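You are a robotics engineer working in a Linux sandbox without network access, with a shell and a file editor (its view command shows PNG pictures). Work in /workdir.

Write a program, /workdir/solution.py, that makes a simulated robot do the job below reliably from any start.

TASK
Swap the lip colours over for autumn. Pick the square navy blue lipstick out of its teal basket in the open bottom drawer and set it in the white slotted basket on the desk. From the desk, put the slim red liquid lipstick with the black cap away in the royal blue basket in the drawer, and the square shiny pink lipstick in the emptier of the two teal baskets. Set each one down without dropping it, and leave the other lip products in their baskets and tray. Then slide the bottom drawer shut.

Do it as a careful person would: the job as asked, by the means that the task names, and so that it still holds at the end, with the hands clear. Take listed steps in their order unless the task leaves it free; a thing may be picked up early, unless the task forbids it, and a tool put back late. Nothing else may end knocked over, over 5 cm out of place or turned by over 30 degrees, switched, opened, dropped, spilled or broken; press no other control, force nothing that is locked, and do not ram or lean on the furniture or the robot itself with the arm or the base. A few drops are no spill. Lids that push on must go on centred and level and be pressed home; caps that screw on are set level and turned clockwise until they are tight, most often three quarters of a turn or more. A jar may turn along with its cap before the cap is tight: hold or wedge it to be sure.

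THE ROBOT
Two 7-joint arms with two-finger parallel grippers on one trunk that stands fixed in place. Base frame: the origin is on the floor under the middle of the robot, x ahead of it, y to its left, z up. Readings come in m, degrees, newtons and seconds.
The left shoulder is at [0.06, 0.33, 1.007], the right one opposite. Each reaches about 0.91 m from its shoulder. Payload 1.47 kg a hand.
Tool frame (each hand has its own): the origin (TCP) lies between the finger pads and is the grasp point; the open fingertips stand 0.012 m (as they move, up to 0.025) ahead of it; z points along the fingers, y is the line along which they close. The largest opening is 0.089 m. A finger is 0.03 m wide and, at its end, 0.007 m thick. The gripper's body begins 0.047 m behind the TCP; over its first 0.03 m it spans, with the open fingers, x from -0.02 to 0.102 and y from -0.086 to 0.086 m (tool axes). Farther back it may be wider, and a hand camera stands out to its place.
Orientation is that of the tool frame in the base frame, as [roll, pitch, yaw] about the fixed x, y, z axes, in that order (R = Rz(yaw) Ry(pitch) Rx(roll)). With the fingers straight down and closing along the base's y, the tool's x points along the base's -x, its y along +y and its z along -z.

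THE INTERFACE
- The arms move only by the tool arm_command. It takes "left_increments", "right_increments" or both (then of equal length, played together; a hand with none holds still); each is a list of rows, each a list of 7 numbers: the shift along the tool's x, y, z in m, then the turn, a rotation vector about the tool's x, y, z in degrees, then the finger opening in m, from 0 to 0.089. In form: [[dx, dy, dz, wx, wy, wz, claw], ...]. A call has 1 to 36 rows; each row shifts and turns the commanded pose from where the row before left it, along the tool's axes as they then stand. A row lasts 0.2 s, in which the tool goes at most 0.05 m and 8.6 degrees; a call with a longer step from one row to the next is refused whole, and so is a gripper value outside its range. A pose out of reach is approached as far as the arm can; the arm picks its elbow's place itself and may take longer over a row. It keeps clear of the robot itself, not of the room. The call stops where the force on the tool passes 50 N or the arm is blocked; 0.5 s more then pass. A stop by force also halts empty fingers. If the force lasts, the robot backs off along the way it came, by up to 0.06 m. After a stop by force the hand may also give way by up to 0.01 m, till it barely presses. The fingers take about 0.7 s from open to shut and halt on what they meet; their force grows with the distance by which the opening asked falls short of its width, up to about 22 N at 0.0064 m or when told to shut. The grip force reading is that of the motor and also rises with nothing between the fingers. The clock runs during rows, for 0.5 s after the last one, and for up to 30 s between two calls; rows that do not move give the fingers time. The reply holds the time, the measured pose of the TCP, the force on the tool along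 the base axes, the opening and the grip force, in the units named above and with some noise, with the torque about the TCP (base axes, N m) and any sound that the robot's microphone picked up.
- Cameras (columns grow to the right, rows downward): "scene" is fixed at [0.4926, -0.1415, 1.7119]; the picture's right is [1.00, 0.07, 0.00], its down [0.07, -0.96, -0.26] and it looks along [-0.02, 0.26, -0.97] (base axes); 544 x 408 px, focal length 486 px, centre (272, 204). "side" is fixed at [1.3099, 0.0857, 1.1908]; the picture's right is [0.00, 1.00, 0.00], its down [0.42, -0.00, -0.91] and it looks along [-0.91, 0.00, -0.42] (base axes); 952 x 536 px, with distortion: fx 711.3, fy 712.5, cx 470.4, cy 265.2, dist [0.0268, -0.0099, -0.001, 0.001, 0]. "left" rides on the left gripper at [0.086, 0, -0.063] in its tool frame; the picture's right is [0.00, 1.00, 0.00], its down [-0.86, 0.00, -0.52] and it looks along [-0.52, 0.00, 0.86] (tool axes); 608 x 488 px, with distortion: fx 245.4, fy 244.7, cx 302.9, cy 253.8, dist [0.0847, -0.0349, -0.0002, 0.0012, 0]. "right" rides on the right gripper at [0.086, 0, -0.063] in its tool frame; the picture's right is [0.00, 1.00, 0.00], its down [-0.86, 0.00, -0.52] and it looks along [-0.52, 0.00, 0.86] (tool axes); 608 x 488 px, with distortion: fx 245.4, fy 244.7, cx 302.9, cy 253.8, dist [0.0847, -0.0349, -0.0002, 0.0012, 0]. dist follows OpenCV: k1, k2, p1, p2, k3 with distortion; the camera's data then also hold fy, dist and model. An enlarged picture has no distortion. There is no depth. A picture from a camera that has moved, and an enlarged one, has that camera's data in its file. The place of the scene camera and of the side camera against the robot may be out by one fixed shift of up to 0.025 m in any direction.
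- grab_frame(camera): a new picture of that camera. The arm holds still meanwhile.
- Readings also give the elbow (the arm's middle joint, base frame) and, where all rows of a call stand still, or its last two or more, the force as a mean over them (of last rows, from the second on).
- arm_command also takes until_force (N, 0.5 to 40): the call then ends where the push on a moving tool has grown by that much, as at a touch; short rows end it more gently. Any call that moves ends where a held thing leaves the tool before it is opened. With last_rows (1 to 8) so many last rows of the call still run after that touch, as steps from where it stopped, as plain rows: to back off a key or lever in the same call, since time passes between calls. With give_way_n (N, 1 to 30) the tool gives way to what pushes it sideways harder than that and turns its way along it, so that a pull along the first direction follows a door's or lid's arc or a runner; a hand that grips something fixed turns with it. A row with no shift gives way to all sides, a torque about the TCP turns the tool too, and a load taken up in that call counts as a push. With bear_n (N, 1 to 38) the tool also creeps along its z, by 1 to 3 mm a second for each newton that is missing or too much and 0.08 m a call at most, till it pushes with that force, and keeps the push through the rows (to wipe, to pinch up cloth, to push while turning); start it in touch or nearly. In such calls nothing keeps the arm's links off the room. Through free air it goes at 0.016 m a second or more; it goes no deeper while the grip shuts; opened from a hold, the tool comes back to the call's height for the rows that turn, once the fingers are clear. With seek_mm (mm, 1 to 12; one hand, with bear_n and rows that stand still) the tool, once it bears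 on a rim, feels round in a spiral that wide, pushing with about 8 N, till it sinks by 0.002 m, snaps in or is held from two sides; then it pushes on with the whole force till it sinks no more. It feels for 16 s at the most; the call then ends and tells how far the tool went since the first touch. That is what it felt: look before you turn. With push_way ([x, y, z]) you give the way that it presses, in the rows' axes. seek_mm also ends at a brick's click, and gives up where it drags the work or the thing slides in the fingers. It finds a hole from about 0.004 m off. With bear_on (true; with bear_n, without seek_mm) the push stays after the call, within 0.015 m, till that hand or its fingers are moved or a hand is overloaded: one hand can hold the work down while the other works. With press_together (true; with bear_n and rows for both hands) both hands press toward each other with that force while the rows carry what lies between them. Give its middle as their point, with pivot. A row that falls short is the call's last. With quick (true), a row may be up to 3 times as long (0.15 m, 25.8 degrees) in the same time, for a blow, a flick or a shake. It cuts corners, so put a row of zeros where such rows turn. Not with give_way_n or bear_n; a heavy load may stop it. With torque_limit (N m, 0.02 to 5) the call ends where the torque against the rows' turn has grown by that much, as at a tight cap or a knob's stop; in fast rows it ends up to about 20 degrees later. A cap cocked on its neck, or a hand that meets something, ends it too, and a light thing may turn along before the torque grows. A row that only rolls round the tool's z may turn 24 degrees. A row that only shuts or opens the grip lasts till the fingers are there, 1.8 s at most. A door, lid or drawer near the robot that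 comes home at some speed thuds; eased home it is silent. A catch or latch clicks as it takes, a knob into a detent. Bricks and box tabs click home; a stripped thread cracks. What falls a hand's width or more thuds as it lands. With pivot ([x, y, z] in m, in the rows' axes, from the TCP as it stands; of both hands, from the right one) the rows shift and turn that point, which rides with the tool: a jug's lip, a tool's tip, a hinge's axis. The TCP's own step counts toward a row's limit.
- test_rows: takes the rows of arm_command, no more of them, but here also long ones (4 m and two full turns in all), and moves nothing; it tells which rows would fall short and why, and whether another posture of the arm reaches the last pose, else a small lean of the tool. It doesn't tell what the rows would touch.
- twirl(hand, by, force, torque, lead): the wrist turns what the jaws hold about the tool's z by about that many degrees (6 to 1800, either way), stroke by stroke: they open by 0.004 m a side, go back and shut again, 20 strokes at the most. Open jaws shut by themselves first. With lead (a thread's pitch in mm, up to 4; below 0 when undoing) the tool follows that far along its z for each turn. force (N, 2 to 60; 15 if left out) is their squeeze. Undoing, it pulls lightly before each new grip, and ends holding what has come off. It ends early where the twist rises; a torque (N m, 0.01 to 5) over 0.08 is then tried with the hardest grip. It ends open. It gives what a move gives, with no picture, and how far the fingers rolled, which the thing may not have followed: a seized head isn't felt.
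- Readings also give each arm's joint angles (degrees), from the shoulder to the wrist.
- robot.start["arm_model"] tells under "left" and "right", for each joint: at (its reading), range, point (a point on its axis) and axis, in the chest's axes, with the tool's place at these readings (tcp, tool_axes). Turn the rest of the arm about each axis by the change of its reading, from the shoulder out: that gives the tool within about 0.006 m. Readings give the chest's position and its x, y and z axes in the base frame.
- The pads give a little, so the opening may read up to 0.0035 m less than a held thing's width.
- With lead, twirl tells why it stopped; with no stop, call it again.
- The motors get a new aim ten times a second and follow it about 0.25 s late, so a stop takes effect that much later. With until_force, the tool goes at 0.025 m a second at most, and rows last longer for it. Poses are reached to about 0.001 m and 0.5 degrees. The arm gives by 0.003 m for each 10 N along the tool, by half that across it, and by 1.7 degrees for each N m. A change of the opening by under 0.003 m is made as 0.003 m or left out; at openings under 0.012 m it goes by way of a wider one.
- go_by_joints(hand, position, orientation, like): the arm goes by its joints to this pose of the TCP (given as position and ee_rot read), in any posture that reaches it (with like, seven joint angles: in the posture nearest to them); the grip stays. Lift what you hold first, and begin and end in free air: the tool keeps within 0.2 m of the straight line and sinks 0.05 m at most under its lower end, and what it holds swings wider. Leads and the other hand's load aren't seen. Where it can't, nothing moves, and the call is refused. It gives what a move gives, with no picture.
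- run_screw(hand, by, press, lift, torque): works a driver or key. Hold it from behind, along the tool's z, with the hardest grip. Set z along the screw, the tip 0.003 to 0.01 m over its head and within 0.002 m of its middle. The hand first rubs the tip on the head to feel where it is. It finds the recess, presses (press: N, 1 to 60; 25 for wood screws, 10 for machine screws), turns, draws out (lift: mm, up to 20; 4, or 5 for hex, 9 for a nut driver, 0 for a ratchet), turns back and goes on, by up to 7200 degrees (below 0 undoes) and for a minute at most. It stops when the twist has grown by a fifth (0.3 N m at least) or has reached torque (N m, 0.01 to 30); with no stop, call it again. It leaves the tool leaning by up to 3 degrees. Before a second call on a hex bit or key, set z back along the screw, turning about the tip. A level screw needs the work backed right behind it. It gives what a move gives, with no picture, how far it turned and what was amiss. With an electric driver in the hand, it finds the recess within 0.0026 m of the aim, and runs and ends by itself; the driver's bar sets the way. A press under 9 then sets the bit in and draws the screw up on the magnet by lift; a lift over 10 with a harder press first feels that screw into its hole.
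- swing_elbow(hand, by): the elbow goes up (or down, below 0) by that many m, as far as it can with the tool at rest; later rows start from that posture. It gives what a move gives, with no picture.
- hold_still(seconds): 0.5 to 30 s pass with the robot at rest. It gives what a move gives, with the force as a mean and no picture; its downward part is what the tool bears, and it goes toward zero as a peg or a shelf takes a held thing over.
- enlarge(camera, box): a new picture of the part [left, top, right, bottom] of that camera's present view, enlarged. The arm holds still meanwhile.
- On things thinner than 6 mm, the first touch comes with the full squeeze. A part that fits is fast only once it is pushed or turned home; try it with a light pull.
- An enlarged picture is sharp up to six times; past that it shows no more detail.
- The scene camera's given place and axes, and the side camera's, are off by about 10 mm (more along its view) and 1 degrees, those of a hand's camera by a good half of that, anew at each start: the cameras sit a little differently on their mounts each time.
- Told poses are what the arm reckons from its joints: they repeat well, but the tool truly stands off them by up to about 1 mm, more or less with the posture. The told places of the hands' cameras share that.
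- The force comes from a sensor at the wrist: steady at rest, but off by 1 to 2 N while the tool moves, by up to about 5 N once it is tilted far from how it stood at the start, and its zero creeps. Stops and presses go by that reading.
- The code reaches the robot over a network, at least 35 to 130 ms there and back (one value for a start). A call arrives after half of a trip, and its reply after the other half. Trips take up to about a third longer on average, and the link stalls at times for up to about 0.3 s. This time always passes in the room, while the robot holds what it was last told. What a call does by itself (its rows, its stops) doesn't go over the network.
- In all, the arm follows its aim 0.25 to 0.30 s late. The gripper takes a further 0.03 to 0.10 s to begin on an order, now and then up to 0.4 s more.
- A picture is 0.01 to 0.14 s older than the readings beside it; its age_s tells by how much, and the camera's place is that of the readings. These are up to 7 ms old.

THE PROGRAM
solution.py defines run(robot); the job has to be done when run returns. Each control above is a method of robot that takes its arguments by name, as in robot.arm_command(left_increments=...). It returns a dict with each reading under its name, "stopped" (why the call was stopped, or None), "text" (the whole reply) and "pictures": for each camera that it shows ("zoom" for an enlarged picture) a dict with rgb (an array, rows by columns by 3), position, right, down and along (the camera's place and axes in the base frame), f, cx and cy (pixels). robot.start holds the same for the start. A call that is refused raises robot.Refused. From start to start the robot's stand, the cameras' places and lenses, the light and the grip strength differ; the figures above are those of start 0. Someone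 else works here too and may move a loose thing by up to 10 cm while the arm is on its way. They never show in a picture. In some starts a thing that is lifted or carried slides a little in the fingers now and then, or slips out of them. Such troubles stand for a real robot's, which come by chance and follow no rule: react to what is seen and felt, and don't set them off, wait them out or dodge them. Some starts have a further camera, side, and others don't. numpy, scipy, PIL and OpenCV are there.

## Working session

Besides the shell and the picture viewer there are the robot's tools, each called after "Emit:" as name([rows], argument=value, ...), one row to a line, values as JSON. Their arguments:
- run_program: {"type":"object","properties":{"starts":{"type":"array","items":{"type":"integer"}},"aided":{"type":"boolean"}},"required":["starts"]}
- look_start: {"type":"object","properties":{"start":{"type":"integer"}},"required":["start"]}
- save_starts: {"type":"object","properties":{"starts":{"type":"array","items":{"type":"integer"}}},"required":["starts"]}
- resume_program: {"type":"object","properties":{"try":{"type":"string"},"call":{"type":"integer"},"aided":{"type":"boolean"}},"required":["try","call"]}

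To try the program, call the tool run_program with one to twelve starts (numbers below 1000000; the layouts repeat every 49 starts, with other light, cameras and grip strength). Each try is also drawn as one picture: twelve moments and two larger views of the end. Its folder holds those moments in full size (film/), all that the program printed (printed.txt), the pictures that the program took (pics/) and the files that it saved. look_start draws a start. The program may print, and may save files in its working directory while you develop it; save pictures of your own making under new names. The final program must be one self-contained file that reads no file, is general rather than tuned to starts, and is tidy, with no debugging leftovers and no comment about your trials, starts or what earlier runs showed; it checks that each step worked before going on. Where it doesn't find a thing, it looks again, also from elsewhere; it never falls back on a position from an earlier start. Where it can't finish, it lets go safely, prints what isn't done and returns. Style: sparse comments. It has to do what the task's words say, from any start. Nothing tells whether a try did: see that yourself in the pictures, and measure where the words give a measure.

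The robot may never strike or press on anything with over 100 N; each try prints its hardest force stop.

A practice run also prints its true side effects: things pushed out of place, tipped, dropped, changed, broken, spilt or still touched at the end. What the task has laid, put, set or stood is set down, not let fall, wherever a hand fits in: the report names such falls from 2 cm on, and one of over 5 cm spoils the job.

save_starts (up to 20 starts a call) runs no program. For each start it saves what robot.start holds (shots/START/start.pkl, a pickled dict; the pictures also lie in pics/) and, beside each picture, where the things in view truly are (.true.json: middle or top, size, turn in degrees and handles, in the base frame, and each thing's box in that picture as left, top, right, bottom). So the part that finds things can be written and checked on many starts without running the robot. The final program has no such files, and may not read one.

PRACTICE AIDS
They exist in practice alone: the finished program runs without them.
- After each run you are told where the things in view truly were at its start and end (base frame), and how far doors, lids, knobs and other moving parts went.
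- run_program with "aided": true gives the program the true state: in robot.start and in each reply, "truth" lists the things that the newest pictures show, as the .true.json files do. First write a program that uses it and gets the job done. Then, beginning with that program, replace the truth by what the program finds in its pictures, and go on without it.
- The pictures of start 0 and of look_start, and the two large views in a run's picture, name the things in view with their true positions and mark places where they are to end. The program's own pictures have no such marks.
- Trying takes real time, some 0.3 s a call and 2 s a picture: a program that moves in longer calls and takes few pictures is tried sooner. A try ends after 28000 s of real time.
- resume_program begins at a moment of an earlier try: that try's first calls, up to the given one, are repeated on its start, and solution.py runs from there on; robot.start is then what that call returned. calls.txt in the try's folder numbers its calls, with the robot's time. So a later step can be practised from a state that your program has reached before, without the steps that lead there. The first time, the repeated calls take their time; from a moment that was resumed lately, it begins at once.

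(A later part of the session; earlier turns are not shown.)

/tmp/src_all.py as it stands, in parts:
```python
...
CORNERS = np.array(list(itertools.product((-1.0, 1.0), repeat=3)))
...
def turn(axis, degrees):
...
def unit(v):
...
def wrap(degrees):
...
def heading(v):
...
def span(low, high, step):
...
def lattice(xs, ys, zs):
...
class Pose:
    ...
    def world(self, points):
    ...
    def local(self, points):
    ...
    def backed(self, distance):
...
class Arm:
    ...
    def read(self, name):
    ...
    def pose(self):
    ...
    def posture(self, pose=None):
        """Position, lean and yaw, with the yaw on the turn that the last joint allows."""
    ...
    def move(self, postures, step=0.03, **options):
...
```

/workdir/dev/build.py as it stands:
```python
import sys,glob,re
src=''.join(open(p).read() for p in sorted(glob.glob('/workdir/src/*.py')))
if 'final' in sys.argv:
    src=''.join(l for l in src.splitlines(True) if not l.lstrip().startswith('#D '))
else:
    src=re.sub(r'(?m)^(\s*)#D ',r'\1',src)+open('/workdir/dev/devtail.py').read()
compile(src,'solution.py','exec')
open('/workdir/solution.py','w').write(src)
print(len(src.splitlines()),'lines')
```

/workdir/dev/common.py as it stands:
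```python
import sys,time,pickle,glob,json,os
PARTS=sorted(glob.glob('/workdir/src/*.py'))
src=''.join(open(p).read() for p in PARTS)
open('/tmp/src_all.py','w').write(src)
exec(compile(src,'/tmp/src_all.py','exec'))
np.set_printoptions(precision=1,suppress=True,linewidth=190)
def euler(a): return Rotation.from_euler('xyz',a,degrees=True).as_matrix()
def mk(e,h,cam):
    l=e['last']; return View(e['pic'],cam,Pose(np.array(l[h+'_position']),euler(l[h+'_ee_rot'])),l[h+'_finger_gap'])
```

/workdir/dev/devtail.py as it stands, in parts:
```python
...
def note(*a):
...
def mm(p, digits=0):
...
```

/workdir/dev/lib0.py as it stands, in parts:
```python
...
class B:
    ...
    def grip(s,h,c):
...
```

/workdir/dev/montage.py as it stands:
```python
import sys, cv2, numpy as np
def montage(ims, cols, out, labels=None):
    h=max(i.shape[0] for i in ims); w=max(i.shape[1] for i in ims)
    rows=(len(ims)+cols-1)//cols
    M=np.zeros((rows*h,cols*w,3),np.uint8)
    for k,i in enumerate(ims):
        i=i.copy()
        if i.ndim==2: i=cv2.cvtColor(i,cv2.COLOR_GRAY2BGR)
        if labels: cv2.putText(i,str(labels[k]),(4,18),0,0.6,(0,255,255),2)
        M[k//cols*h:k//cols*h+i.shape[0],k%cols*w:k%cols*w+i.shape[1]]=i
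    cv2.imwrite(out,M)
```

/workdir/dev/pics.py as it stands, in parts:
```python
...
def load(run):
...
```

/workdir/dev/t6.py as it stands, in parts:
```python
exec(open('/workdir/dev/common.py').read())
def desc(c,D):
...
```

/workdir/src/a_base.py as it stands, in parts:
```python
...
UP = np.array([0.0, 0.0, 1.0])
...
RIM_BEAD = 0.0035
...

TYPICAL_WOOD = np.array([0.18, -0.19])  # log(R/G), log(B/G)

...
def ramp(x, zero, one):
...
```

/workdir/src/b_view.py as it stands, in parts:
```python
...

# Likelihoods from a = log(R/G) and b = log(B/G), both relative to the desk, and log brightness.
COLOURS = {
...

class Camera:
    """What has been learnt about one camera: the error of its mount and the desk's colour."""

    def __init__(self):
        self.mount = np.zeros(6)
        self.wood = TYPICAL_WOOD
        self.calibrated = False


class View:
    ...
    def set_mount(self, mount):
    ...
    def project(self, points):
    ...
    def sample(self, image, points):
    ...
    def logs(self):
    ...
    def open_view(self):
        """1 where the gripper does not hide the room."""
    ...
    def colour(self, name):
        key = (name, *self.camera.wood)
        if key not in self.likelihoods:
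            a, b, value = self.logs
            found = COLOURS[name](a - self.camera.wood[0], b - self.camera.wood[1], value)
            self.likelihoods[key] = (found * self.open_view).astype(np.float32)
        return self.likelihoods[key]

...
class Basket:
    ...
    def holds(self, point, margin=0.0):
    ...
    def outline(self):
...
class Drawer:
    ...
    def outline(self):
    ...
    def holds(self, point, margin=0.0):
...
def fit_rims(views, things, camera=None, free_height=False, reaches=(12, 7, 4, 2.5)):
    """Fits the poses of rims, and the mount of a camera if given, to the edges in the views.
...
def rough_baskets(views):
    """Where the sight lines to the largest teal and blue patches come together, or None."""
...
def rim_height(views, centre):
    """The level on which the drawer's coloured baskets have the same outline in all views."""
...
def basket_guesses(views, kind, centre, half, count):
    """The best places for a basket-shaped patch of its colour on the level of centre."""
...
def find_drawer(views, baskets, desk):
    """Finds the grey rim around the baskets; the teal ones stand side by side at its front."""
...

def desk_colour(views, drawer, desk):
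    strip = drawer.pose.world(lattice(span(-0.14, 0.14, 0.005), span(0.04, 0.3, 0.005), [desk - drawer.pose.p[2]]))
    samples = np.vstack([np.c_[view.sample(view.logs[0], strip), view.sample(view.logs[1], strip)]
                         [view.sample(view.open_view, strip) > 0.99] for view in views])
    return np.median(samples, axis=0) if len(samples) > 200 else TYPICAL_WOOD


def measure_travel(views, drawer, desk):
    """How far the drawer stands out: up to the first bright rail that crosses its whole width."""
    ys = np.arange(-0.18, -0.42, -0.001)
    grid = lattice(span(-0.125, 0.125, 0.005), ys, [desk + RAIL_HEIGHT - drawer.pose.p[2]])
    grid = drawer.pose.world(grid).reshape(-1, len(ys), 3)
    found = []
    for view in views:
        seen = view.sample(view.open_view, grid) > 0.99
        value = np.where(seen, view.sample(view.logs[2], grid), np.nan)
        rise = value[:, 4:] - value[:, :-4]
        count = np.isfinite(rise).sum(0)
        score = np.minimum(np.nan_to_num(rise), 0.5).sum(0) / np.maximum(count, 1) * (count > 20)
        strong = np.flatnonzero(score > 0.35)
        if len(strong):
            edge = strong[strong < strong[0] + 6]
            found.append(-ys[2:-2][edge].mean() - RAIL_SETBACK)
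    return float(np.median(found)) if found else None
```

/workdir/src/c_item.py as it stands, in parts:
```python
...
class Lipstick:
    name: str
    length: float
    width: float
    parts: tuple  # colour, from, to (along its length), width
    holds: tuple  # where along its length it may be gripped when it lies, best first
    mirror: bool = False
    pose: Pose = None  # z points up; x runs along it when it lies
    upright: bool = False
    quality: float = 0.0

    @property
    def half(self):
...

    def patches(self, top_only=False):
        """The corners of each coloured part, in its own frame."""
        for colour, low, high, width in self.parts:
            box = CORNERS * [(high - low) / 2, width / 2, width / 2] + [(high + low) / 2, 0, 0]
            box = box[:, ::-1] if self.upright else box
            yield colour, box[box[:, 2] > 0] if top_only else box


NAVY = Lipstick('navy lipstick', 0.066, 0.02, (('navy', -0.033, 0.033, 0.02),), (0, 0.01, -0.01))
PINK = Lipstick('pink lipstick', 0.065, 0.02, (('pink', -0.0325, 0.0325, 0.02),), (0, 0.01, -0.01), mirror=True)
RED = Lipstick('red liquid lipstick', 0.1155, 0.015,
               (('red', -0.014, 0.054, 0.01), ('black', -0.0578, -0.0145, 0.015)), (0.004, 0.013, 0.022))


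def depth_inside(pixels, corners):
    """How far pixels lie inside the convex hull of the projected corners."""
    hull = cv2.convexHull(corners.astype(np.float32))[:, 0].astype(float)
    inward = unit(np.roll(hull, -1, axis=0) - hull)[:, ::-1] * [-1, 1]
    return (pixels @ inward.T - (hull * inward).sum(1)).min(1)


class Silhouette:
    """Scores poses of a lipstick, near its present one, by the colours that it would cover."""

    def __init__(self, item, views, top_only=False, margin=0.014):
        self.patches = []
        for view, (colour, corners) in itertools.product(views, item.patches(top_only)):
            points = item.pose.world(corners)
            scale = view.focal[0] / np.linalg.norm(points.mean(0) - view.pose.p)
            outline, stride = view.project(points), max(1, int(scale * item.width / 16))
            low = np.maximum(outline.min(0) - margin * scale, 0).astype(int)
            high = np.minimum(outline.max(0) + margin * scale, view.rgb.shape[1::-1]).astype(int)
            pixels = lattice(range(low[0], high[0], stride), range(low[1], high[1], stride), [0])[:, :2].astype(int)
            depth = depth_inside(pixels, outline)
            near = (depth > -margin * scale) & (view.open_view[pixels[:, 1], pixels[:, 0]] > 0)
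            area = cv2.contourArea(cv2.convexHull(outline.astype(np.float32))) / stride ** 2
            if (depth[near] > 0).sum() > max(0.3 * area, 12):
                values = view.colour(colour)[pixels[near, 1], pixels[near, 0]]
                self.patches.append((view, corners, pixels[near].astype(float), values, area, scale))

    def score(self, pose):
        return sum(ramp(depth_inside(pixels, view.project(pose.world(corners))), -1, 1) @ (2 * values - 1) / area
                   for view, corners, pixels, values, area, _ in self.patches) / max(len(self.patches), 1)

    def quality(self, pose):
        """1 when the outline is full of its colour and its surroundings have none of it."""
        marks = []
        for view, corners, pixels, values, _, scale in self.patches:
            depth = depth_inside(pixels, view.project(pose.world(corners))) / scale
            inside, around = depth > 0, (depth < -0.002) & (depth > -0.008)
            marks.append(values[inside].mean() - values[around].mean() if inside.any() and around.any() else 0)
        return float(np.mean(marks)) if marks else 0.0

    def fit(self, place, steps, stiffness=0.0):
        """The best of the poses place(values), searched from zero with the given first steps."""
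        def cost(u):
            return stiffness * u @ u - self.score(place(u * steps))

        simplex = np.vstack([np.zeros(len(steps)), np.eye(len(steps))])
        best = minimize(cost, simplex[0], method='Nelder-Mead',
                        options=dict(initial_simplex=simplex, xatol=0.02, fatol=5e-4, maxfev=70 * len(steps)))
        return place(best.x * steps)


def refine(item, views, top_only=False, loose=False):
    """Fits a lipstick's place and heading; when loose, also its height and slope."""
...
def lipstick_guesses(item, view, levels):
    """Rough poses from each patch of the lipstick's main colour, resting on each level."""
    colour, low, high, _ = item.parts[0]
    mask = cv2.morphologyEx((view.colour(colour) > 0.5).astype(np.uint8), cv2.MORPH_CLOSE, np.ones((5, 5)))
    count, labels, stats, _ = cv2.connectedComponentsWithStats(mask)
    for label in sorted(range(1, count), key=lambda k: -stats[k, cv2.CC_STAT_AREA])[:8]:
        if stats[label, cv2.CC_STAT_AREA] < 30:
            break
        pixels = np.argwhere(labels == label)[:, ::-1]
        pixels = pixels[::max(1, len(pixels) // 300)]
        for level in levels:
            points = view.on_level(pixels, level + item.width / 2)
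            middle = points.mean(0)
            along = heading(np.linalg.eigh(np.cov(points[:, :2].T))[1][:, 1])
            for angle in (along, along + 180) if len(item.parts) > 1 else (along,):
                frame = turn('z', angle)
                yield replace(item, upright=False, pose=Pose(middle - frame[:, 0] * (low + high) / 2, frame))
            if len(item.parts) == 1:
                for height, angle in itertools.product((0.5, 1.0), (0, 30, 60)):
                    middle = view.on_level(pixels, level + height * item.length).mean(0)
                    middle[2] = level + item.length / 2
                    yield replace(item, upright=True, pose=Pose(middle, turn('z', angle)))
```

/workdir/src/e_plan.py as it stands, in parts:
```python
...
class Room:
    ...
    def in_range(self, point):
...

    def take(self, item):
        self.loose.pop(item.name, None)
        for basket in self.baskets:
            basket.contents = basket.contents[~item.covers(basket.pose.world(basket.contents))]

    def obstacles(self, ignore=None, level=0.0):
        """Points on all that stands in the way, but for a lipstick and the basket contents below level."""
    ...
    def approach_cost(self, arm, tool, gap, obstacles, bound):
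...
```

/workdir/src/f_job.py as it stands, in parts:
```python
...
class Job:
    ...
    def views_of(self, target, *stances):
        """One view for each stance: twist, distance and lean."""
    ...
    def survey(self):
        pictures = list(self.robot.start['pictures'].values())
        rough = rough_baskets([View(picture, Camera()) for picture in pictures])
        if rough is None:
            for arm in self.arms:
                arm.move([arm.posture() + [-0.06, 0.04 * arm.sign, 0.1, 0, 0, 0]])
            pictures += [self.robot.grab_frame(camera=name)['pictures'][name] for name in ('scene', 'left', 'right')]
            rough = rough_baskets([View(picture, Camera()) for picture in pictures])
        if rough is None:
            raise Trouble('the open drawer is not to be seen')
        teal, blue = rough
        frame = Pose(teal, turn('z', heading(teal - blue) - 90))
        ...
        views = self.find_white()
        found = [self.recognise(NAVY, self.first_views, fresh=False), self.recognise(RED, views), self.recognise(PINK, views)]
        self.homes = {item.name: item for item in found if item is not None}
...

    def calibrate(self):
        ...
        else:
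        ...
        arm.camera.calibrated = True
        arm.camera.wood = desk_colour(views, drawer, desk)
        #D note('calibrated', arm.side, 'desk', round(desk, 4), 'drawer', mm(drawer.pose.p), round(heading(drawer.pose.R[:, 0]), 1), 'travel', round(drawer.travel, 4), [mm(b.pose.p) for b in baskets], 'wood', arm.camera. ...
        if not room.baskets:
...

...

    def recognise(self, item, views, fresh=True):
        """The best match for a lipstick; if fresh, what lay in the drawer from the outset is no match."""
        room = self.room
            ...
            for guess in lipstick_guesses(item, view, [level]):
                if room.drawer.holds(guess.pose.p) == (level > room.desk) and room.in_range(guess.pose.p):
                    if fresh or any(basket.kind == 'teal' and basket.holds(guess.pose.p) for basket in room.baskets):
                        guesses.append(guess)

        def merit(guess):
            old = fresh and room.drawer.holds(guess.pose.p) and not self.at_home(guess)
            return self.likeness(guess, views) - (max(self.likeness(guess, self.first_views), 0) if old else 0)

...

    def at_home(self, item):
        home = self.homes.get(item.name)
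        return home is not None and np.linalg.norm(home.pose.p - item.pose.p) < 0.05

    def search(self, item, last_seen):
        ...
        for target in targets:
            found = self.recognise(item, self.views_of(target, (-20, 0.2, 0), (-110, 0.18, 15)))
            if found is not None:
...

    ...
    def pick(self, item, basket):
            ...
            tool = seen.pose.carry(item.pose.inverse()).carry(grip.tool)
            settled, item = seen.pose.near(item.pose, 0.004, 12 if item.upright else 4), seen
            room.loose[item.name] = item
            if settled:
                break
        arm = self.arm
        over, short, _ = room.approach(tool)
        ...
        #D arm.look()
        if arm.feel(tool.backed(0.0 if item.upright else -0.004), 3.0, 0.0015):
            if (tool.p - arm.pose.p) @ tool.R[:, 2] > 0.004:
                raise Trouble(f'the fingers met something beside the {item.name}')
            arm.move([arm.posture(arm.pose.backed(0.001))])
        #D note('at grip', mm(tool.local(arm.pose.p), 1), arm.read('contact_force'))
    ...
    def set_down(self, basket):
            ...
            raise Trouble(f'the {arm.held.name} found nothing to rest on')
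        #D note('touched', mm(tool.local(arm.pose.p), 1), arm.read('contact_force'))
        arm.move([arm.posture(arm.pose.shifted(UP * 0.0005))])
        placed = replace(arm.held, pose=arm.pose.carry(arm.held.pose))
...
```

View /workdir/dev/m1.png

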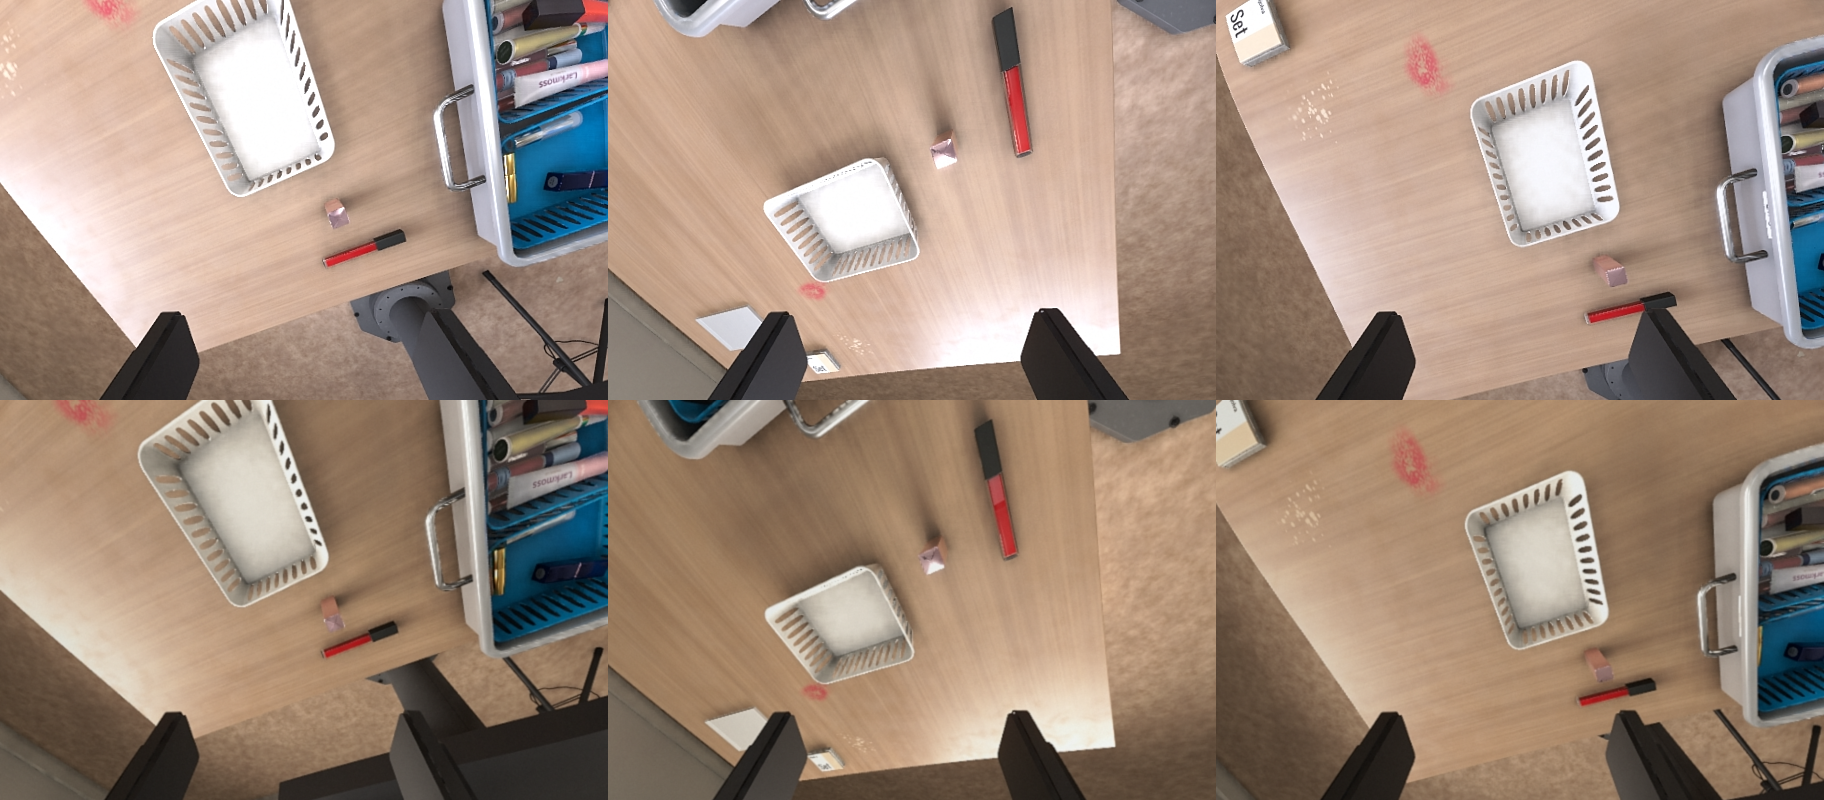

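```bash
cd /workdir/dev; cat >> common.py <<'E'
def load_log(run):
    L=pickle.load(open(glob.glob(f'/workdir/runs/{run}')[0]+'/log.pkl','rb'))
    for n,k,r in L:
        if n!='state':
            r['pictures']={c:dict(p,rgb=cv2.imdecode(p['rgb'],1)) for c,p in r['pictures'].items()}
    return L
def log_views(run,cams=None):
    """all hand views of a run, cameras calibrated afresh on the first four of each hand"""
    L=load_log(run); rd={}; cams={'left':Camera(),'right':Camera()}; V=[]
    for n,k,r in L:
        if n=='grab_frame' and k['camera'] in cams:
            a=Arm(None,k['camera'],rd); v=View(r['pictures'][a.side],cams[a.side],a.pose,a.gap); v.side=a.side; V.append(v)
        elif n!='state': rd.update(r)
    t,b=rough_baskets([View(p,Camera()) for p in L[0][2]['pictures'].values()])
    room=None
    for h,cam in cams.items():
        A=[v for v in V if v.side==h]
        if len(A)<4 or A[0].gap<0.08: continue
        W=A[:4]; c=t.copy(); c[2]=rim_height(W,c)
        B=basket_guesses(W,'teal',c,0.27,2)+basket_guesses(W,'blue',c,0.27,1)
        B.sort(key=lambda b:(b.kind!='teal',b.pose.p[0]))
        fit_rims(W,B,cam,True,(16,10,5,3,2.5)); desk=B[0].floor-0.01
        dr=find_drawer(W,B,desk); dr.travel=measure_travel(W,dr,desk)
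        for v in A: v.set_mount(cam.mount)
        cam.room=Room(desk,dr,B); room=room or cam.room
    D=np.array(min([(0.6,-0.083),(0.55,-0.183),(0.7,-0.183),(0.6,-0.183),(0.55,-0.233)],key=lambda d:np.hypot(*(room.drawer.pose.p[:2]-[0,.195]-d))))
    return V,room,np.r_[D,0]
E
cat > t7.py <<'E'
exec(open('/workdir/dev/common.py').read())
np.set_printoptions(precision=2)
for run in ('006_start0','007_start1','007_start2','007_start3','007_start11'):
    V,room,D=log_views(run)
    def col(v,P):
        ok=v.sample(v.open_view,P)>.99
        return np.c_[v.sample(v.logs[0],P),v.sample(v.logs[1],P),v.sample(v.logs[2],P)][ok]
    m,n=room.drawer.outline(); rim=room.drawer.pose.world(m-0.004*n+[0,0,0.003])
    print(run,'rim',[np.median(col(v,rim),0) for v in V[:4]])
    g=np.median(np.vstack([col(v,rim) for v in V[:4]]),0)*[1,1,0]
    strip=D+lattice(span(-.14,.14,.005),span(.23,.5,.005),[.72])
    print('   wood',[np.median(col(v,strip),0)-g for v in V[:6] if len(col(v,strip))>100])
    W=Basket('white',Pose(D+[0.12,0.383,.7755],turn('z',90))); m,n=W.outline()
    print('   white rim',[np.median(col(v,W.pose.world(m-.002*n)),0)-g for v in V[4:6]],'floor',[np.median(col(v,W.pose.world(m*.4-[0,0,.053])),0)-g for v in V[4:6]])
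    print('   wood around',[np.percentile(col(v,W.pose.world(m+.006*n))-g,[10,90],axis=0).ravel() for v in V[4:6]])
E
python t7.py; sed -n '84,90p' ../runs/007_start11/calls.txt | cut -c1-400
```

```text
006_start0 rim [array([ 0.  , -0.03,  5.08], dtype=float32), array([ 0.01, -0.05,  5.11], dtype=float32), array([ 0.01, -0.02,  5.29], dtype=float32), array([-0.  , -0.01,  5.42], dtype=float32)]
   wood [array([ 0.12, -0.12,  5.11]), array([ 0.11, -0.11,  5.06]), array([ 0.03, -0.07,  5.37]), array([ 0.09, -0.1 ,  5.31]), array([ 0.17, -0.19,  5.08]), array([ 0.15, -0.17,  5.09])]
   white rim [array([ 0.02, -0.03,  5.46]), array([ 0.02, -0.03,  5.47])] floor [array([ 0.  , -0.02,  5.5 ]), array([ 0.  , -0.02,  5.49])]
   wood around [array([ 0.15, -0.2 ,  4.75,  0.17, -0.15,  5.14]), array([ 0.14, -0.22,  4.6 ,  0.18, -0.16,  5.09])]
007_start1 rim [array([ 0.02, -0.01,  5.02], dtype=float32), array([ 0.01, -0.01,  5.06], dtype=float32), array([ 0.02, -0.02,  5.14], dtype=float32), array([ 0.01, -0.  ,  5.24], dtype=float32)]
   wood [array([ 0.14, -0.13,  4.99]), array([ 0.14, -0.13,  5.02]), array([ 0.11, -0.09,  5.18]), array([ 0.12, -0.1 ,  5.09]), array([ 0.17, -0.18,  5.02]), array([ 0.16, -0.16,  4.98])]
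   white rim [array([ 0.02, -0.03,  5.41]), array([ 0.03, -0.04,  5.38])] floor [array([ 0.  , -0.01,  5.52]), array([ 0.01, -0.02,  5.45])]
   wood around [array([ 0.15, -0.18,  4.72,  0.17, -0.14,  5.08]), array([ 0.06, -0.21,  4.63,  0.2 , -0.06,  5.  ])]
007_start2 rim [array([0.  , 0.03, 5.28], dtype=float32), array([0.  , 0.02, 5.22], dtype=float32), array([0.  , 0.02, 5.17], dtype=float32), array([-0.01,  0.04,  5.21], dtype=float32)]
   wood [array([ 0.12, -0.07,  5.2 ]), array([ 0.09, -0.05,  5.16]), array([ 0.08, -0.03,  5.28]), array([ 0.12, -0.06,  5.09]), array([ 0.16, -0.14,  5.2 ]), array([ 0.15, -0.13,  5.23])]
   white rim [array([ 0.02, -0.03,  5.46]), array([ 0.03, -0.03,  5.39])] floor [array([ 0.  , -0.03,  5.56]), array([ 0.  , -0.03,  5.56])]
   wood around [array([ 0.14, -0.17,  4.94,  0.18, -0.13,  5.29]), array([ 0.08, -0.18,  4.85,  0.2 , -0.06,  5.22])]
007_start3 rim [array([ 0.03, -0.04,  5.  ], dtype=float32), array([ 0.03, -0.04,  5.  ], dtype=float32), array([ 0.03, -0.04,  5.03], dtype=float32), array([ 0.03, -0.05,  4.94], dtype=float32)]
   wood [array([ 0.12, -0.1 ,  5.05]), array([ 0.11, -0.09,  4.98]), array([ 0.03, -0.03,  5.23]), array([ 0.07, -0.06,  5.06]), array([ 0.18, -0.19,  4.95]), array([ 0.17, -0.16,  4.98])]
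   white rim [array([ 0.02, -0.03,  5.33]), array([ 0.02, -0.03,  5.31])] floor [array([ 0.  , -0.02,  5.36]), array([ 0.01, -0.02,  5.33])]
   wood around [array([ 0.16, -0.2 ,  4.54,  0.19, -0.16,  5.  ]), array([ 0.06, -0.22,  4.46,  0.2 , -0.06,  4.97])]
007_start11 rim [array([0.03, 0.  , 5.19], dtype=float32), array([ 0.03, -0.  ,  5.28], dtype=float32), array([ 0.04, -0.  ,  5.33], dtype=float32), array([0.02, 0.  , 5.41], dtype=float32)]
   wood [array([ 0.14, -0.11,  5.1 ]), array([ 0.13, -0.1 ,  5.21]), array([ 0.1 , -0.07,  5.25]), array([ 0.12, -0.09,  5.24]), array([ 0.17, -0.16,  5.07]), array([ 0.16, -0.14,  5.2 ])]
   white rim [array([ 0.02, -0.03,  5.46]), array([-0.01, -0.02,  5.52])] floor [array([-0.03,  0.  ,  5.55]), array([-0.03,  0.  ,  5.55])]
   wood around [array([ 0.16, -0.16,  4.84,  0.18, -0.12,  5.17]), array([ 0.06, -0.19,  4.9 ,  0.19, -0.04,  5.21])]
84 191.6 s arm_command
85 203.6 s arm_command
86 204.7 s arm_command
87 210.7 s arm_command
88 212.4 s arm_command
89 212.5 s grab_frame
90 215.2 s arm_command
```

```bash
cd /workdir; python - <<'E'
s=open('src/b_view.py').read()
a=s.index("# Likelihoods from"); b=s.index("class Camera")
s=s[:a]+'''# Likelihoods from a = log(R/G) and b = log(B/G), both relative to grey, and log brightness v.
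COLOURS = {
    'teal': lambda a, b, v: ramp(a, -0.36, -0.66) * ramp(b, 0.09, 0.22) * ramp(b, 0.58, 0.48),
    'blue': lambda a, b, v: ramp(a, -0.46, -0.76) * ramp(b, 0.48, 0.58),
    'white': lambda a, b, v: ramp(a - b, 0.26, 0.08) * ramp(abs(a + b), 0.14, 0.07) * ramp(v, 4.4, 4.8),
    'navy': lambda a, b, v: np.maximum(ramp(b, 0.28, 0.44) * ramp(a + b, -0.3, 0.1),
                                       ramp(b, 0.21, 0.36) * ramp(v, 3.55, 3.15) * ramp(a, -1.46, -1.06)),
    'red': lambda a, b, v: ramp(a, 0.39, 0.79) * ramp(b, -0.14, -0.04),
    'black': lambda a, b, v: ramp(v, 4.8, 4.45) * ramp(a, 0.12, 0.02) * ramp(a, -0.56, -0.26) * ramp(b, 0.31, 0.16),
    'pink': lambda a, b, v: np.maximum(ramp(a + b, 0.06, 0.17) * ramp(a, 1.09, 0.74) * ramp(a, -0.16, -0.01)
                                       * ramp(v, 4.0, 4.3), 0.7 * ramp(v, 5.45, 5.54) * ramp(a + b, -0.02, 0.04)),
}


'''+s[b:]
s=s.replace("the error of its mount and the desk's colour.","the error of its mount and its colour cast.")
s=s.replace("self.wood = TYPICAL_WOOD","self.cast = np.zeros(2)")
s=s.replace("self.camera.wood","self.camera.cast")
s=s.replace("return 2 * (b - r * float(np.exp(self.camera.cast[1] - self.camera.cast[0])))","return 2 * (b - r * float(np.exp(self.camera.cast[1] - self.camera.cast[0] - WOOD_WARMTH)))")
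a=s.index("def desk_colour"); b=s.index("def measure_travel")
s=s[:a]+'''def colour_cast(views, drawer):
    """The colour in which the camera shows the drawer's grey rim."""
    points, normals = drawer.outline()
    rim = drawer.pose.world(points - 0.004 * normals + UP * RIM_BEAD)
    return np.median(np.vstack([np.c_[view.sample(view.logs[0], rim), view.sample(view.logs[1], rim)]
                                [view.sample(view.open_view, rim) > 0.99] for view in views]), axis=0)


'''+s[b:]
open('src/b_view.py','w').write(s)
s=open('src/a_base.py').read()
s=s.replace("TYPICAL_WOOD = np.array([0.18, -0.19])  # log(R/G), log(B/G)","WOOD_WARMTH = 0.34  # log(R/B) of the desk")
open('src/a_base.py','w').write(s)
s=open('src/f_job.py').read()
s=s.replace("arm.camera.wood = desk_colour(views, drawer, desk)","arm.camera.cast = colour_cast(views, drawer)").replace("'wood', arm.camera.wood","'cast', arm.camera.cast")
open('src/f_job.py','w').write(s)
s=open('dev/common.py').read()
s=s.replace("        cam.room=","        cam.cast=colour_cast(W,dr)\n        cam.room=")
s+='''
def crop(v,item,colours,size=150,scale=2,extra=()):
    c=v.project(item.pose.p).round().astype(int); x0=int(np.clip(c[0]-size//2,0,608-size)); y0=int(np.clip(c[1]-size//2,0,488-size))
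    im=v.rgb[y0:y0+size,x0:x0+size,::-1].astype(np.uint8)
    lk=np.zeros((size,size,3),np.uint8)
    for k,n in enumerate(colours): lk[...,2-k]=255*v.colour(n)[y0:y0+size,x0:x0+size]
    out=[cv2.resize(i,None,fx=scale,fy=scale,interpolation=cv2.INTER_NEAREST) for i in(im,lk)]
    for it,col in ((item,(255,255,255)),)+tuple((e,(0,255,255)) for e in extra):
        for _,cs in it.patches():
            h=cv2.convexHull(((v.project(it.pose.world(cs))-[x0,y0]+.5)*scale).round().astype(np.int32)); cv2.polylines(out[1],[h],True,col,1)
    return np.vstack(out)
def truths(D):
    return (replace(NAVY,pose=Pose(D+[-0.096,0.069,0.74],turn('z',73))),replace(RED,pose=Pose(D+[-0.09,0.3253,0.7275],turn('z',90))),replace(PINK,pose=Pose(D+[-0.02,0.343,0.7525],turn('z',0)),upright=True))
from montage import montage
'''
open('dev/common.py','w').write(s)
E
cat > dev/t8.py <<'E'
exec(open('/workdir/dev/common.py').read())
ims=[];lab=[]
for run,idx in (('007_start11',(5,6,17,18,19,21)),('007_start1',(5,6,13)),('006_start0',(5,13,14))):
    V,room,D=log_views(run); navy,red,pink=truths(D)
    for k in idx:
        r=refine(red,[V[k-1]]); ims.append(crop(V[k-1],red,('red','black'),extra=(r,))); lab.append(f'{k} {(r.pose.p-red.pose.p)[1]*1000:.1f} q{r.quality:.2f}')
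montage(ims,6,'m1.png',lab)
E
cd dev; python t8.py
```

```text
(no output)
```

View /workdir/dev/m1.png

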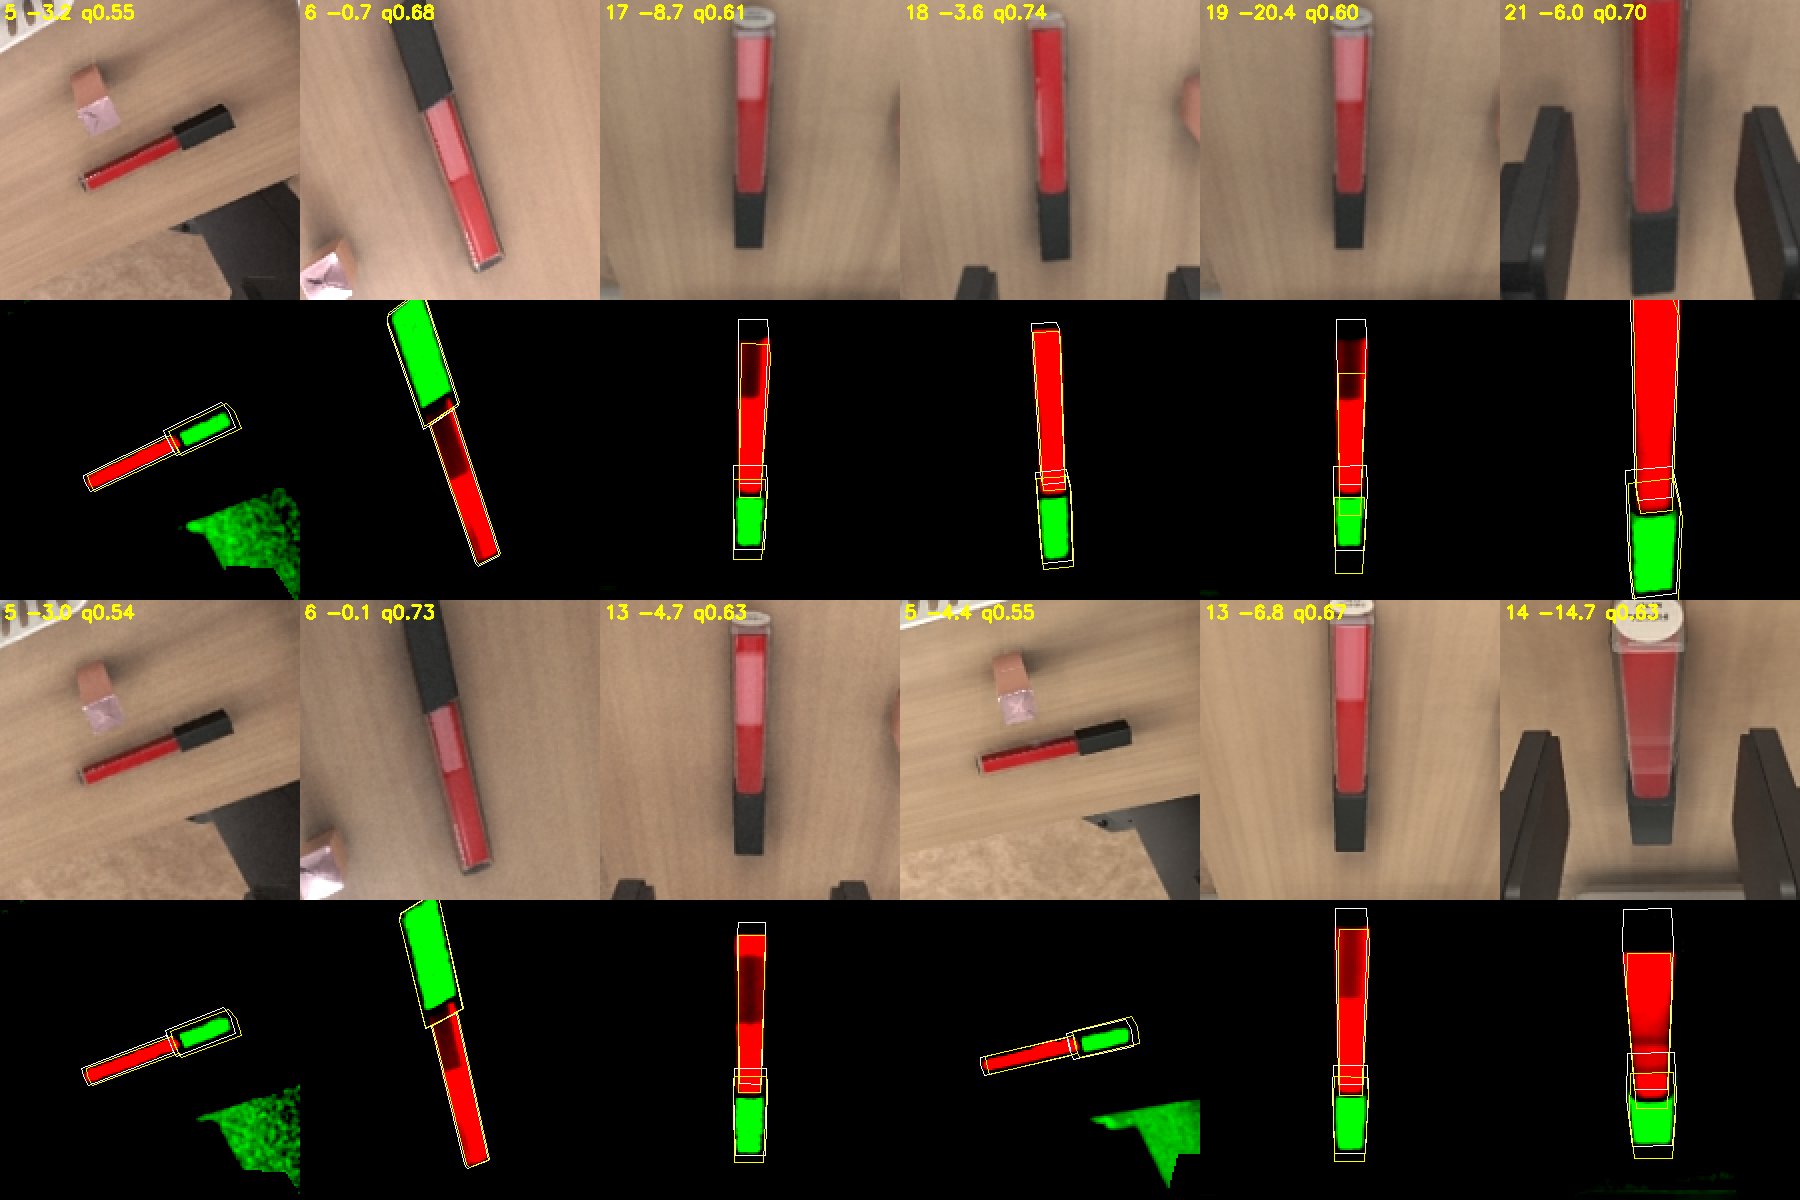

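```bash
cd /workdir; python - <<'E'
s=open('src/b_view.py').read()
s=s.replace("ramp(a, 0.39, 0.79) * ramp(b, -0.14, -0.04)","ramp(a, 0.3, 0.5) * ramp(b, -0.14, -0.04)")
s=s.replace("ramp(v, 4.8, 4.45) * ramp(a, 0.12, 0.02)","ramp(v, 4.8, 4.45) * ramp(a, 0.22, 0.1)")
open('src/b_view.py','w').write(s)
s=open('src/c_item.py').read()
s=s.replace("parts: tuple  # colour, from, to (along its length), width","parts: tuple  # colour, from, to (along its length), width, the ends that do not show the colour")
s=s.replace("(('navy', -0.033, 0.033, 0.02),)","(('navy', -0.033, 0.033, 0.02, ()),)").replace("(('pink', -0.0325, 0.0325, 0.02),)","(('pink', -0.0325, 0.0325, 0.02, ()),)")
s=s.replace("(('red', -0.014, 0.054, 0.01), ('black', -0.0578, -0.0145, 0.015))","(('red', -0.0145, 0.055, 0.012, (-1, 1)), ('black', -0.0578, -0.0145, 0.015, (1,)))")
a=s.index("    def patches("); b=s.index("NAVY =")
s=s[:a]+'''    def patches(self, eye, top_only=False):
        """For each part: its colour, its corners and those of a blank end turned to the eye."""
        for colour, low, high, width, blank in self.parts:
            box = CORNERS * [(high - low) / 2, width / 2, width / 2] + [(high + low) / 2, 0, 0]
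            facing = int(self.pose.local(eye)[0] > high) - int(self.pose.local(eye)[0] < low)
            end = box[CORNERS[:, 0] == facing] if facing in blank else None
            box = box[:, ::-1] if self.upright else box
            yield colour, box[box[:, 2] > 0] if top_only else box, end


'''+s[b:]
a=s.index("def depth_inside("); b=s.index("    def fit(")
s=s[:a]+'''def depth_inside(pixels, corners):
    """How far pixels lie inside the convex hull of the projected corners."""
    hull = cv2.convexHull(corners.astype(np.float32))[:, 0].astype(float)
    inward = unit(np.roll(hull, -1, axis=0) - hull)[:, ::-1] * [-1, 1]
    return (pixels @ inward.T - (hull * inward).sum(1)).min(1)


class Patch:
    """The pixels round one coloured part of a lipstick in one view."""

    def __init__(self, view, pose, colour, corners, end, margin=0.014):
        self.view, self.corners, self.end = view, corners, end
        self.scale = view.focal[0] / np.linalg.norm(pose.world(corners.mean(0)) - view.pose.p)
        outline, stride = view.project(pose.world(corners)), max(1, int(self.scale * 0.0011))
        low = np.maximum(outline.min(0) - margin * self.scale, 0).astype(int)
        high = np.minimum(outline.max(0) + margin * self.scale, view.rgb.shape[1::-1]).astype(int)
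        pixels = lattice(np.arange(low[0], high[0], stride), np.arange(low[1], high[1], stride), [0])[:, :2]
        depth = depth_inside(pixels, outline)
        near = (depth > -margin * self.scale) & (view.open_view[pixels[:, 1], pixels[:, 0]] > 0)
        self.pixels, self.values = pixels[near], view.colour(colour)[pixels[near, 1], pixels[near, 0]]
        self.area = cv2.contourArea(cv2.convexHull(outline.astype(np.float32))) / stride ** 2
        self.visible = (depth[near] > 0).sum() > max(0.3 * self.area, 12)

    def cover(self, pose):
        """How far each pixel lies inside the outline, and how much of it should show the colour."""
        depth = depth_inside(self.pixels, self.view.project(pose.world(self.corners)))
        shown = ramp(depth, -1, 1)
        if self.end is not None:
            shown = shown - ramp(depth_inside(self.pixels, self.view.project(pose.world(self.end))), -1, 1)
        return depth / self.scale, shown

    def score(self, pose):
        return self.cover(pose)[1] @ (2 * self.values - 1) / self.area

    def quality(self, pose):
        depth, shown = self.cover(pose)
        inside, around = shown > 0.5, (depth < -0.002) & (depth > -0.008)
        return self.values[inside].mean() - self.values[around].mean() if inside.any() and around.any() else 0.0


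class Silhouette:
    """Scores poses of a lipstick, near its present one, by the colours that it would cover."""

    def __init__(self, item, views, top_only=False):
        patches = [Patch(view, item.pose, *part) for view in views for part in item.patches(view.pose.p, top_only)]
        self.patches = [patch for patch in patches if patch.visible]

    def score(self, pose):
        return sum(patch.score(pose) for patch in self.patches) / max(len(self.patches), 1)

    def quality(self, pose):
        """1 when the outline is full of its colour and its surroundings have none of it."""
        return float(sum(patch.quality(pose) for patch in self.patches)) / max(len(self.patches), 1)

'''+s[b:]
s=s.replace("colour, low, high, _ = item.parts[0]","colour, low, high = item.parts[0][:3]")
open('src/c_item.py','w').write(s)
s=open('dev/common.py').read()
s=s.replace("for _,cs in it.patches():","for _,cs,_ in it.patches(v.pose.p):")
s+='''
_cache={}
def cached_views(run):
    f=f'/tmp/views_{run}.pkl'
    V,room,D=log_views(run)
    return V,room,D
'''
open('dev/common.py','w').write(s)
E
cat > dev/t9.py <<'E'
exec(open('/workdir/dev/common.py').read())
for run,idx,pk in (('007_start11',(5,6,17,18,19,21),(5,6,26,27)),('007_start1',(5,6,13,14),(5,6,19,20,21,22)),('006_start0',(5,6,13,14),(5,6,21,22)),('007_start2',(5,6,7,8,9,10),(5,6,7,8,9,10)),('007_start3',(5,6,7,8,9,10),(5,6,7,8,9,10))):
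    V,room,D=log_views(run); navy,red,pink=truths(D)
    print(run)
    for it,ks in((red,idx),(pink,pk),(navy,(1,2,3,4))):
        print('  ',it.name[:4],end=' ')
        for k in ks:
            r=refine(it,[V[k-1]]); d=(r.pose.p-it.pose.p)*1000
            print(f'{k}:({d[0]:.1f} {d[1]:.1f} h{wrap(heading(r.pose.R[:,0])-heading(it.pose.R[:,0])):.0f} q{r.quality:.2f})',end=' ')
        print()
    for ks in ((4,5),(6,7),(8,9))[:3 if len(V)==10 else 1]:
        vs=[V[k] for k in ks]
        G=basket_guesses(vs,'white',D+[0.03,0.37,0.7755],0.33,4)
        print('   white',[(((g.pose.p-D-[.12,.383,0])[:2]*1000).round(),round(fit_rims(vs,[g])[0],2)) for g in G])
E
cd dev; python t9.py
```

```text
007_start11
   red  5:(-2.5 -4.4 h-1 q0.59) 6:(-0.5 -2.7 h-0 q0.86) 17:(0.1 -2.9 h-0 q0.87) 18:(0.0 -3.1 h-0 q0.87) 19:(-0.2 -2.8 h-0 q0.87) 21:(0.1 -1.2 h-0 q0.82) 
   pink 5:(0.0 -1.0 h-3 q0.94) 6:(0.5 -2.5 h17 q0.58) 26:(-0.0 -0.3 h-1 q0.94) 27:(0.0 -0.1 h-1 q0.95) 
   navy 1:(0.0 -2.9 h-1 q0.83) 2:(0.8 -2.5 h-1 q0.82) 3:(-1.8 -0.2 h1 q0.70) 4:(-5.8 -0.7 h-1 q0.66) 
   white [(array([ 0., -1.]), np.float64(1.0)), (array([ -36., -247.]), np.float64(0.55)), (array([-207., -250.]), np.float64(0.4))]
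007_start1
   red  5:(-1.2 -4.2 h2 q0.58) 6:(-0.3 -4.2 h-0 q0.77) 13:(-0.1 -2.5 h-0 q0.89) 14:(-0.2 -1.4 h-0 q0.90) 
   pink 5:(-0.2 -0.2 h-2 q0.93) 6:(1.0 -0.2 h10 q0.61) 19:(1.6 -3.8 h12 q0.84) 20:(1.2 -1.9 h-10 q0.89) 21:(1.0 -0.5 h2 q0.89) 22:(1.5 0.7 h-4 q0.84) 
   navy 1:(1.0 -2.4 h-1 q0.80) 2:(1.4 -1.6 h-1 q0.79) 3:(-1.4 -0.2 h1 q0.72) 4:(-4.2 -0.3 h-2 q0.68) 
   white [(array([ 0., -1.]), np.float64(1.0)), (array([ -36., -247.]), np.float64(0.5))]
006_start0
   red  5:(0.4 -5.3 h0 q0.61) 6:(0.4 -5.1 h-0 q0.80) 13:(0.4 -1.7 h0 q0.91) 14:(0.2 -1.2 h-0 q0.86) 
   pink 5:(0.6 -0.8 h-2 q0.84) 6:(0.7 -0.1 h-11 q0.58) 21:(0.1 -0.4 h1 q0.82) 22:(-0.6 2.0 h7 q0.77) 
   navy 1:(0.3 -2.5 h-1 q0.87) 2:(0.9 0.2 h-1 q0.86) 3:(-1.5 1.4 h3 q0.69) 4:(-5.3 -0.1 h-2 q0.67) 
   white [(array([ 0., -1.]), np.float64(1.0)), (array([ -90., -241.]), np.float64(0.26)), (array([-222., -259.]), np.float64(0.45))]
007_start2
   red  5:(-1.7 -2.1 h0 q0.68) 6:(-0.0 -2.2 h0 q0.83) 7:(-4.5 0.7 h-1 q0.68) 8:(-3.1 0.6 h-1 q0.79) 9:(-1.6 -0.8 h-0 q0.66) 10:(0.0 0.0 h0 q0.00) 
   pink 5:(-0.8 0.9 h-0 q0.76) 6:(0.6 1.1 h-13 q0.49) 7:(-0.3 0.4 h7 q0.91) 8:(0.0 2.0 h0 q0.46) 9:(-0.3 1.8 h-8 q0.91) 10:(0.0 0.0 h0 q0.00) 
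   navy 1:(3.8 -1.0 h-0 q0.75) 2:(0.9 0.3 h-0 q0.87) 3:(-0.5 0.5 h0 q0.77) 4:(-1.0 0.2 h-4 q0.73) 
   white [(array([0., 2.]), np.float64(1.0)), (array([-102.,  227.]), np.float64(0.29)), (array([ -87., -220.]), np.float64(0.18)), (array([-198., -148.]), np.float64(0.11))]
   white [(array([0., 2.]), np.float64(0.84)), (array([ -81., -220.]), np.float64(0.1)), (array([-39., 233.]), np.float64(0.24)), (array([-171., -154.]), np.float64(0.38))]
   white [(array([0., 2.]), np.float64(1.0)), (array([-171., -136.]), np.float64(0.05))]
007_start3
   red  5:(-2.3 -3.6 h1 q0.54) 6:(0.4 -3.4 h-0 q0.82) 7:(-0.6 -2.6 h-4 q0.52) 8:(-4.0 -1.1 h-6 q0.70) 9:(-0.5 -3.2 h-4 q0.57) 10:(-0.6 -0.1 h-1 q0.96) 
   pink 5:(0.6 0.6 h-3 q0.89) 6:(2.2 -0.4 h34 q0.59) 7:(1.0 0.5 h9 q0.91) 8:(0.9 0.2 h-1 q0.70) 9:(1.1 1.4 h-9 q0.90) 10:(0.4 -0.3 h-3 q0.84) 
   navy 1:(0.9 -1.4 h-0 q0.79) 2:(1.3 -0.4 h-1 q0.75) 3:(-0.9 1.3 h-1 q0.75) 4:(-3.2 0.2 h-4 q0.71) 
   white [(array([0., 2.]), np.float64(1.0)), (array([-189.,  218.]), np.float64(0.43)), (array([-78., 221.]), np.float64(0.2)), (array([-204., -244.]), np.float64(0.6))]
   white [(array([0., 2.]), np.float64(1.0)), (array([ -51., -235.]), np.float64(0.06)), (array([-150., -151.]), np.float64(0.45))]
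   white [(array([0., 2.]), np.float64(1.0)), (array([-165., -142.]), np.float64(0.05))]
```

```bash
cd /workdir; python - <<'E'
s=open('src/c_item.py').read()
s=s.replace("('red', -0.0145, 0.055,","('red', -0.0145, 0.0525,")
open('src/c_item.py','w').write(s)
s=open('src/f_job.py').read()
s=s.replace('''    def recognise(self, item, views, fresh=True):
        """The best match for a lipstick; if fresh, what lay in the drawer from the outset is no match."""''','''    def recognise(self, item, views, where):
        """The best match for a lipstick where it may be; what lay in the drawer all along is no match."""''')
s=s.replace('''                if room.drawer.holds(guess.pose.p) == (level > room.desk) and room.in_range(guess.pose.p):
                    if fresh or any(basket.kind == 'teal' and basket.holds(guess.pose.p) for basket in room.baskets):
                        guesses.append(guess)
''','''                if room.drawer.holds(guess.pose.p) == (level > room.desk) and where(guess.pose.p):
                    guesses.append(guess)
''')
s=s.replace("old = fresh and room.drawer.holds(guess.pose.p) and not self.at_home(guess)","old = item.name in self.homes and room.drawer.holds(guess.pose.p) and not self.at_home(guess)")
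s=s.replace('''        home = self.homes.get(item.name)
        return home is not None and np.linalg.norm(home.pose.p - item.pose.p) < 0.05
''','''        return np.linalg.norm(self.homes[item.name].pose.p - item.pose.p) < 0.05
''')
s=s.replace("[self.recognise(NAVY, self.first_views, fresh=False), self.recognise(RED, views), self.recognise(PINK, views)]",
"[self.recognise(NAVY, self.first_views, self.room.in_teal)]\n        found += [self.recognise(item, views, self.room.on_desk) for item in (RED, PINK)]")
s=s.replace("self.views_of(target, (-20, 0.2, 0), (-110, 0.18, 15)))","self.views_of(target, (-20, 0.2, 0), (-110, 0.18, 15)), room.in_range)")
s=s.replace('''            settled, item = seen.pose.near(item.pose, 0.004, 12 if item.upright else 4), seen
            room.loose[item.name] = item
            if settled:
                break
''','''            small, item = seen.pose.near(item.pose, 0.01, 20 if item.upright else 8), seen
            room.loose[item.name] = item
            if small and room.approach_cost(grip.arm, tool, grip.opening, room.obstacles(item, item.bottom), grip.cost + 3) < grip.cost + 3:
                break
''')
s=s.replace("tool.backed(0.0 if item.upright else -0.004), 3.0, 0.0015):","tool.backed(0.0 if item.upright else -0.008), 2.5, 0.0015):")
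s=s.replace("            arm.move([arm.posture(arm.pose.backed(0.001))])","            #D note('touched', mm(tool.local(arm.pose.p), 1), arm.read('contact_force'))\n            arm.move([arm.posture(arm.pose.backed(0.0012))])")
open('src/f_job.py','w').write(s)
s=open('src/e_plan.py').read()
s=s.replace('''    def take(self''','''    def on_desk(self, point):
        return self.in_range(point) and not self.drawer.holds(point, -0.01)

    def in_teal(self, point):
        return any(basket.kind == 'teal' and basket.holds(point) for basket in self.baskets)

    def take(self''')
open('src/e_plan.py','w').write(s)
E
python dev/build.py
```

```text
1504 lines
```

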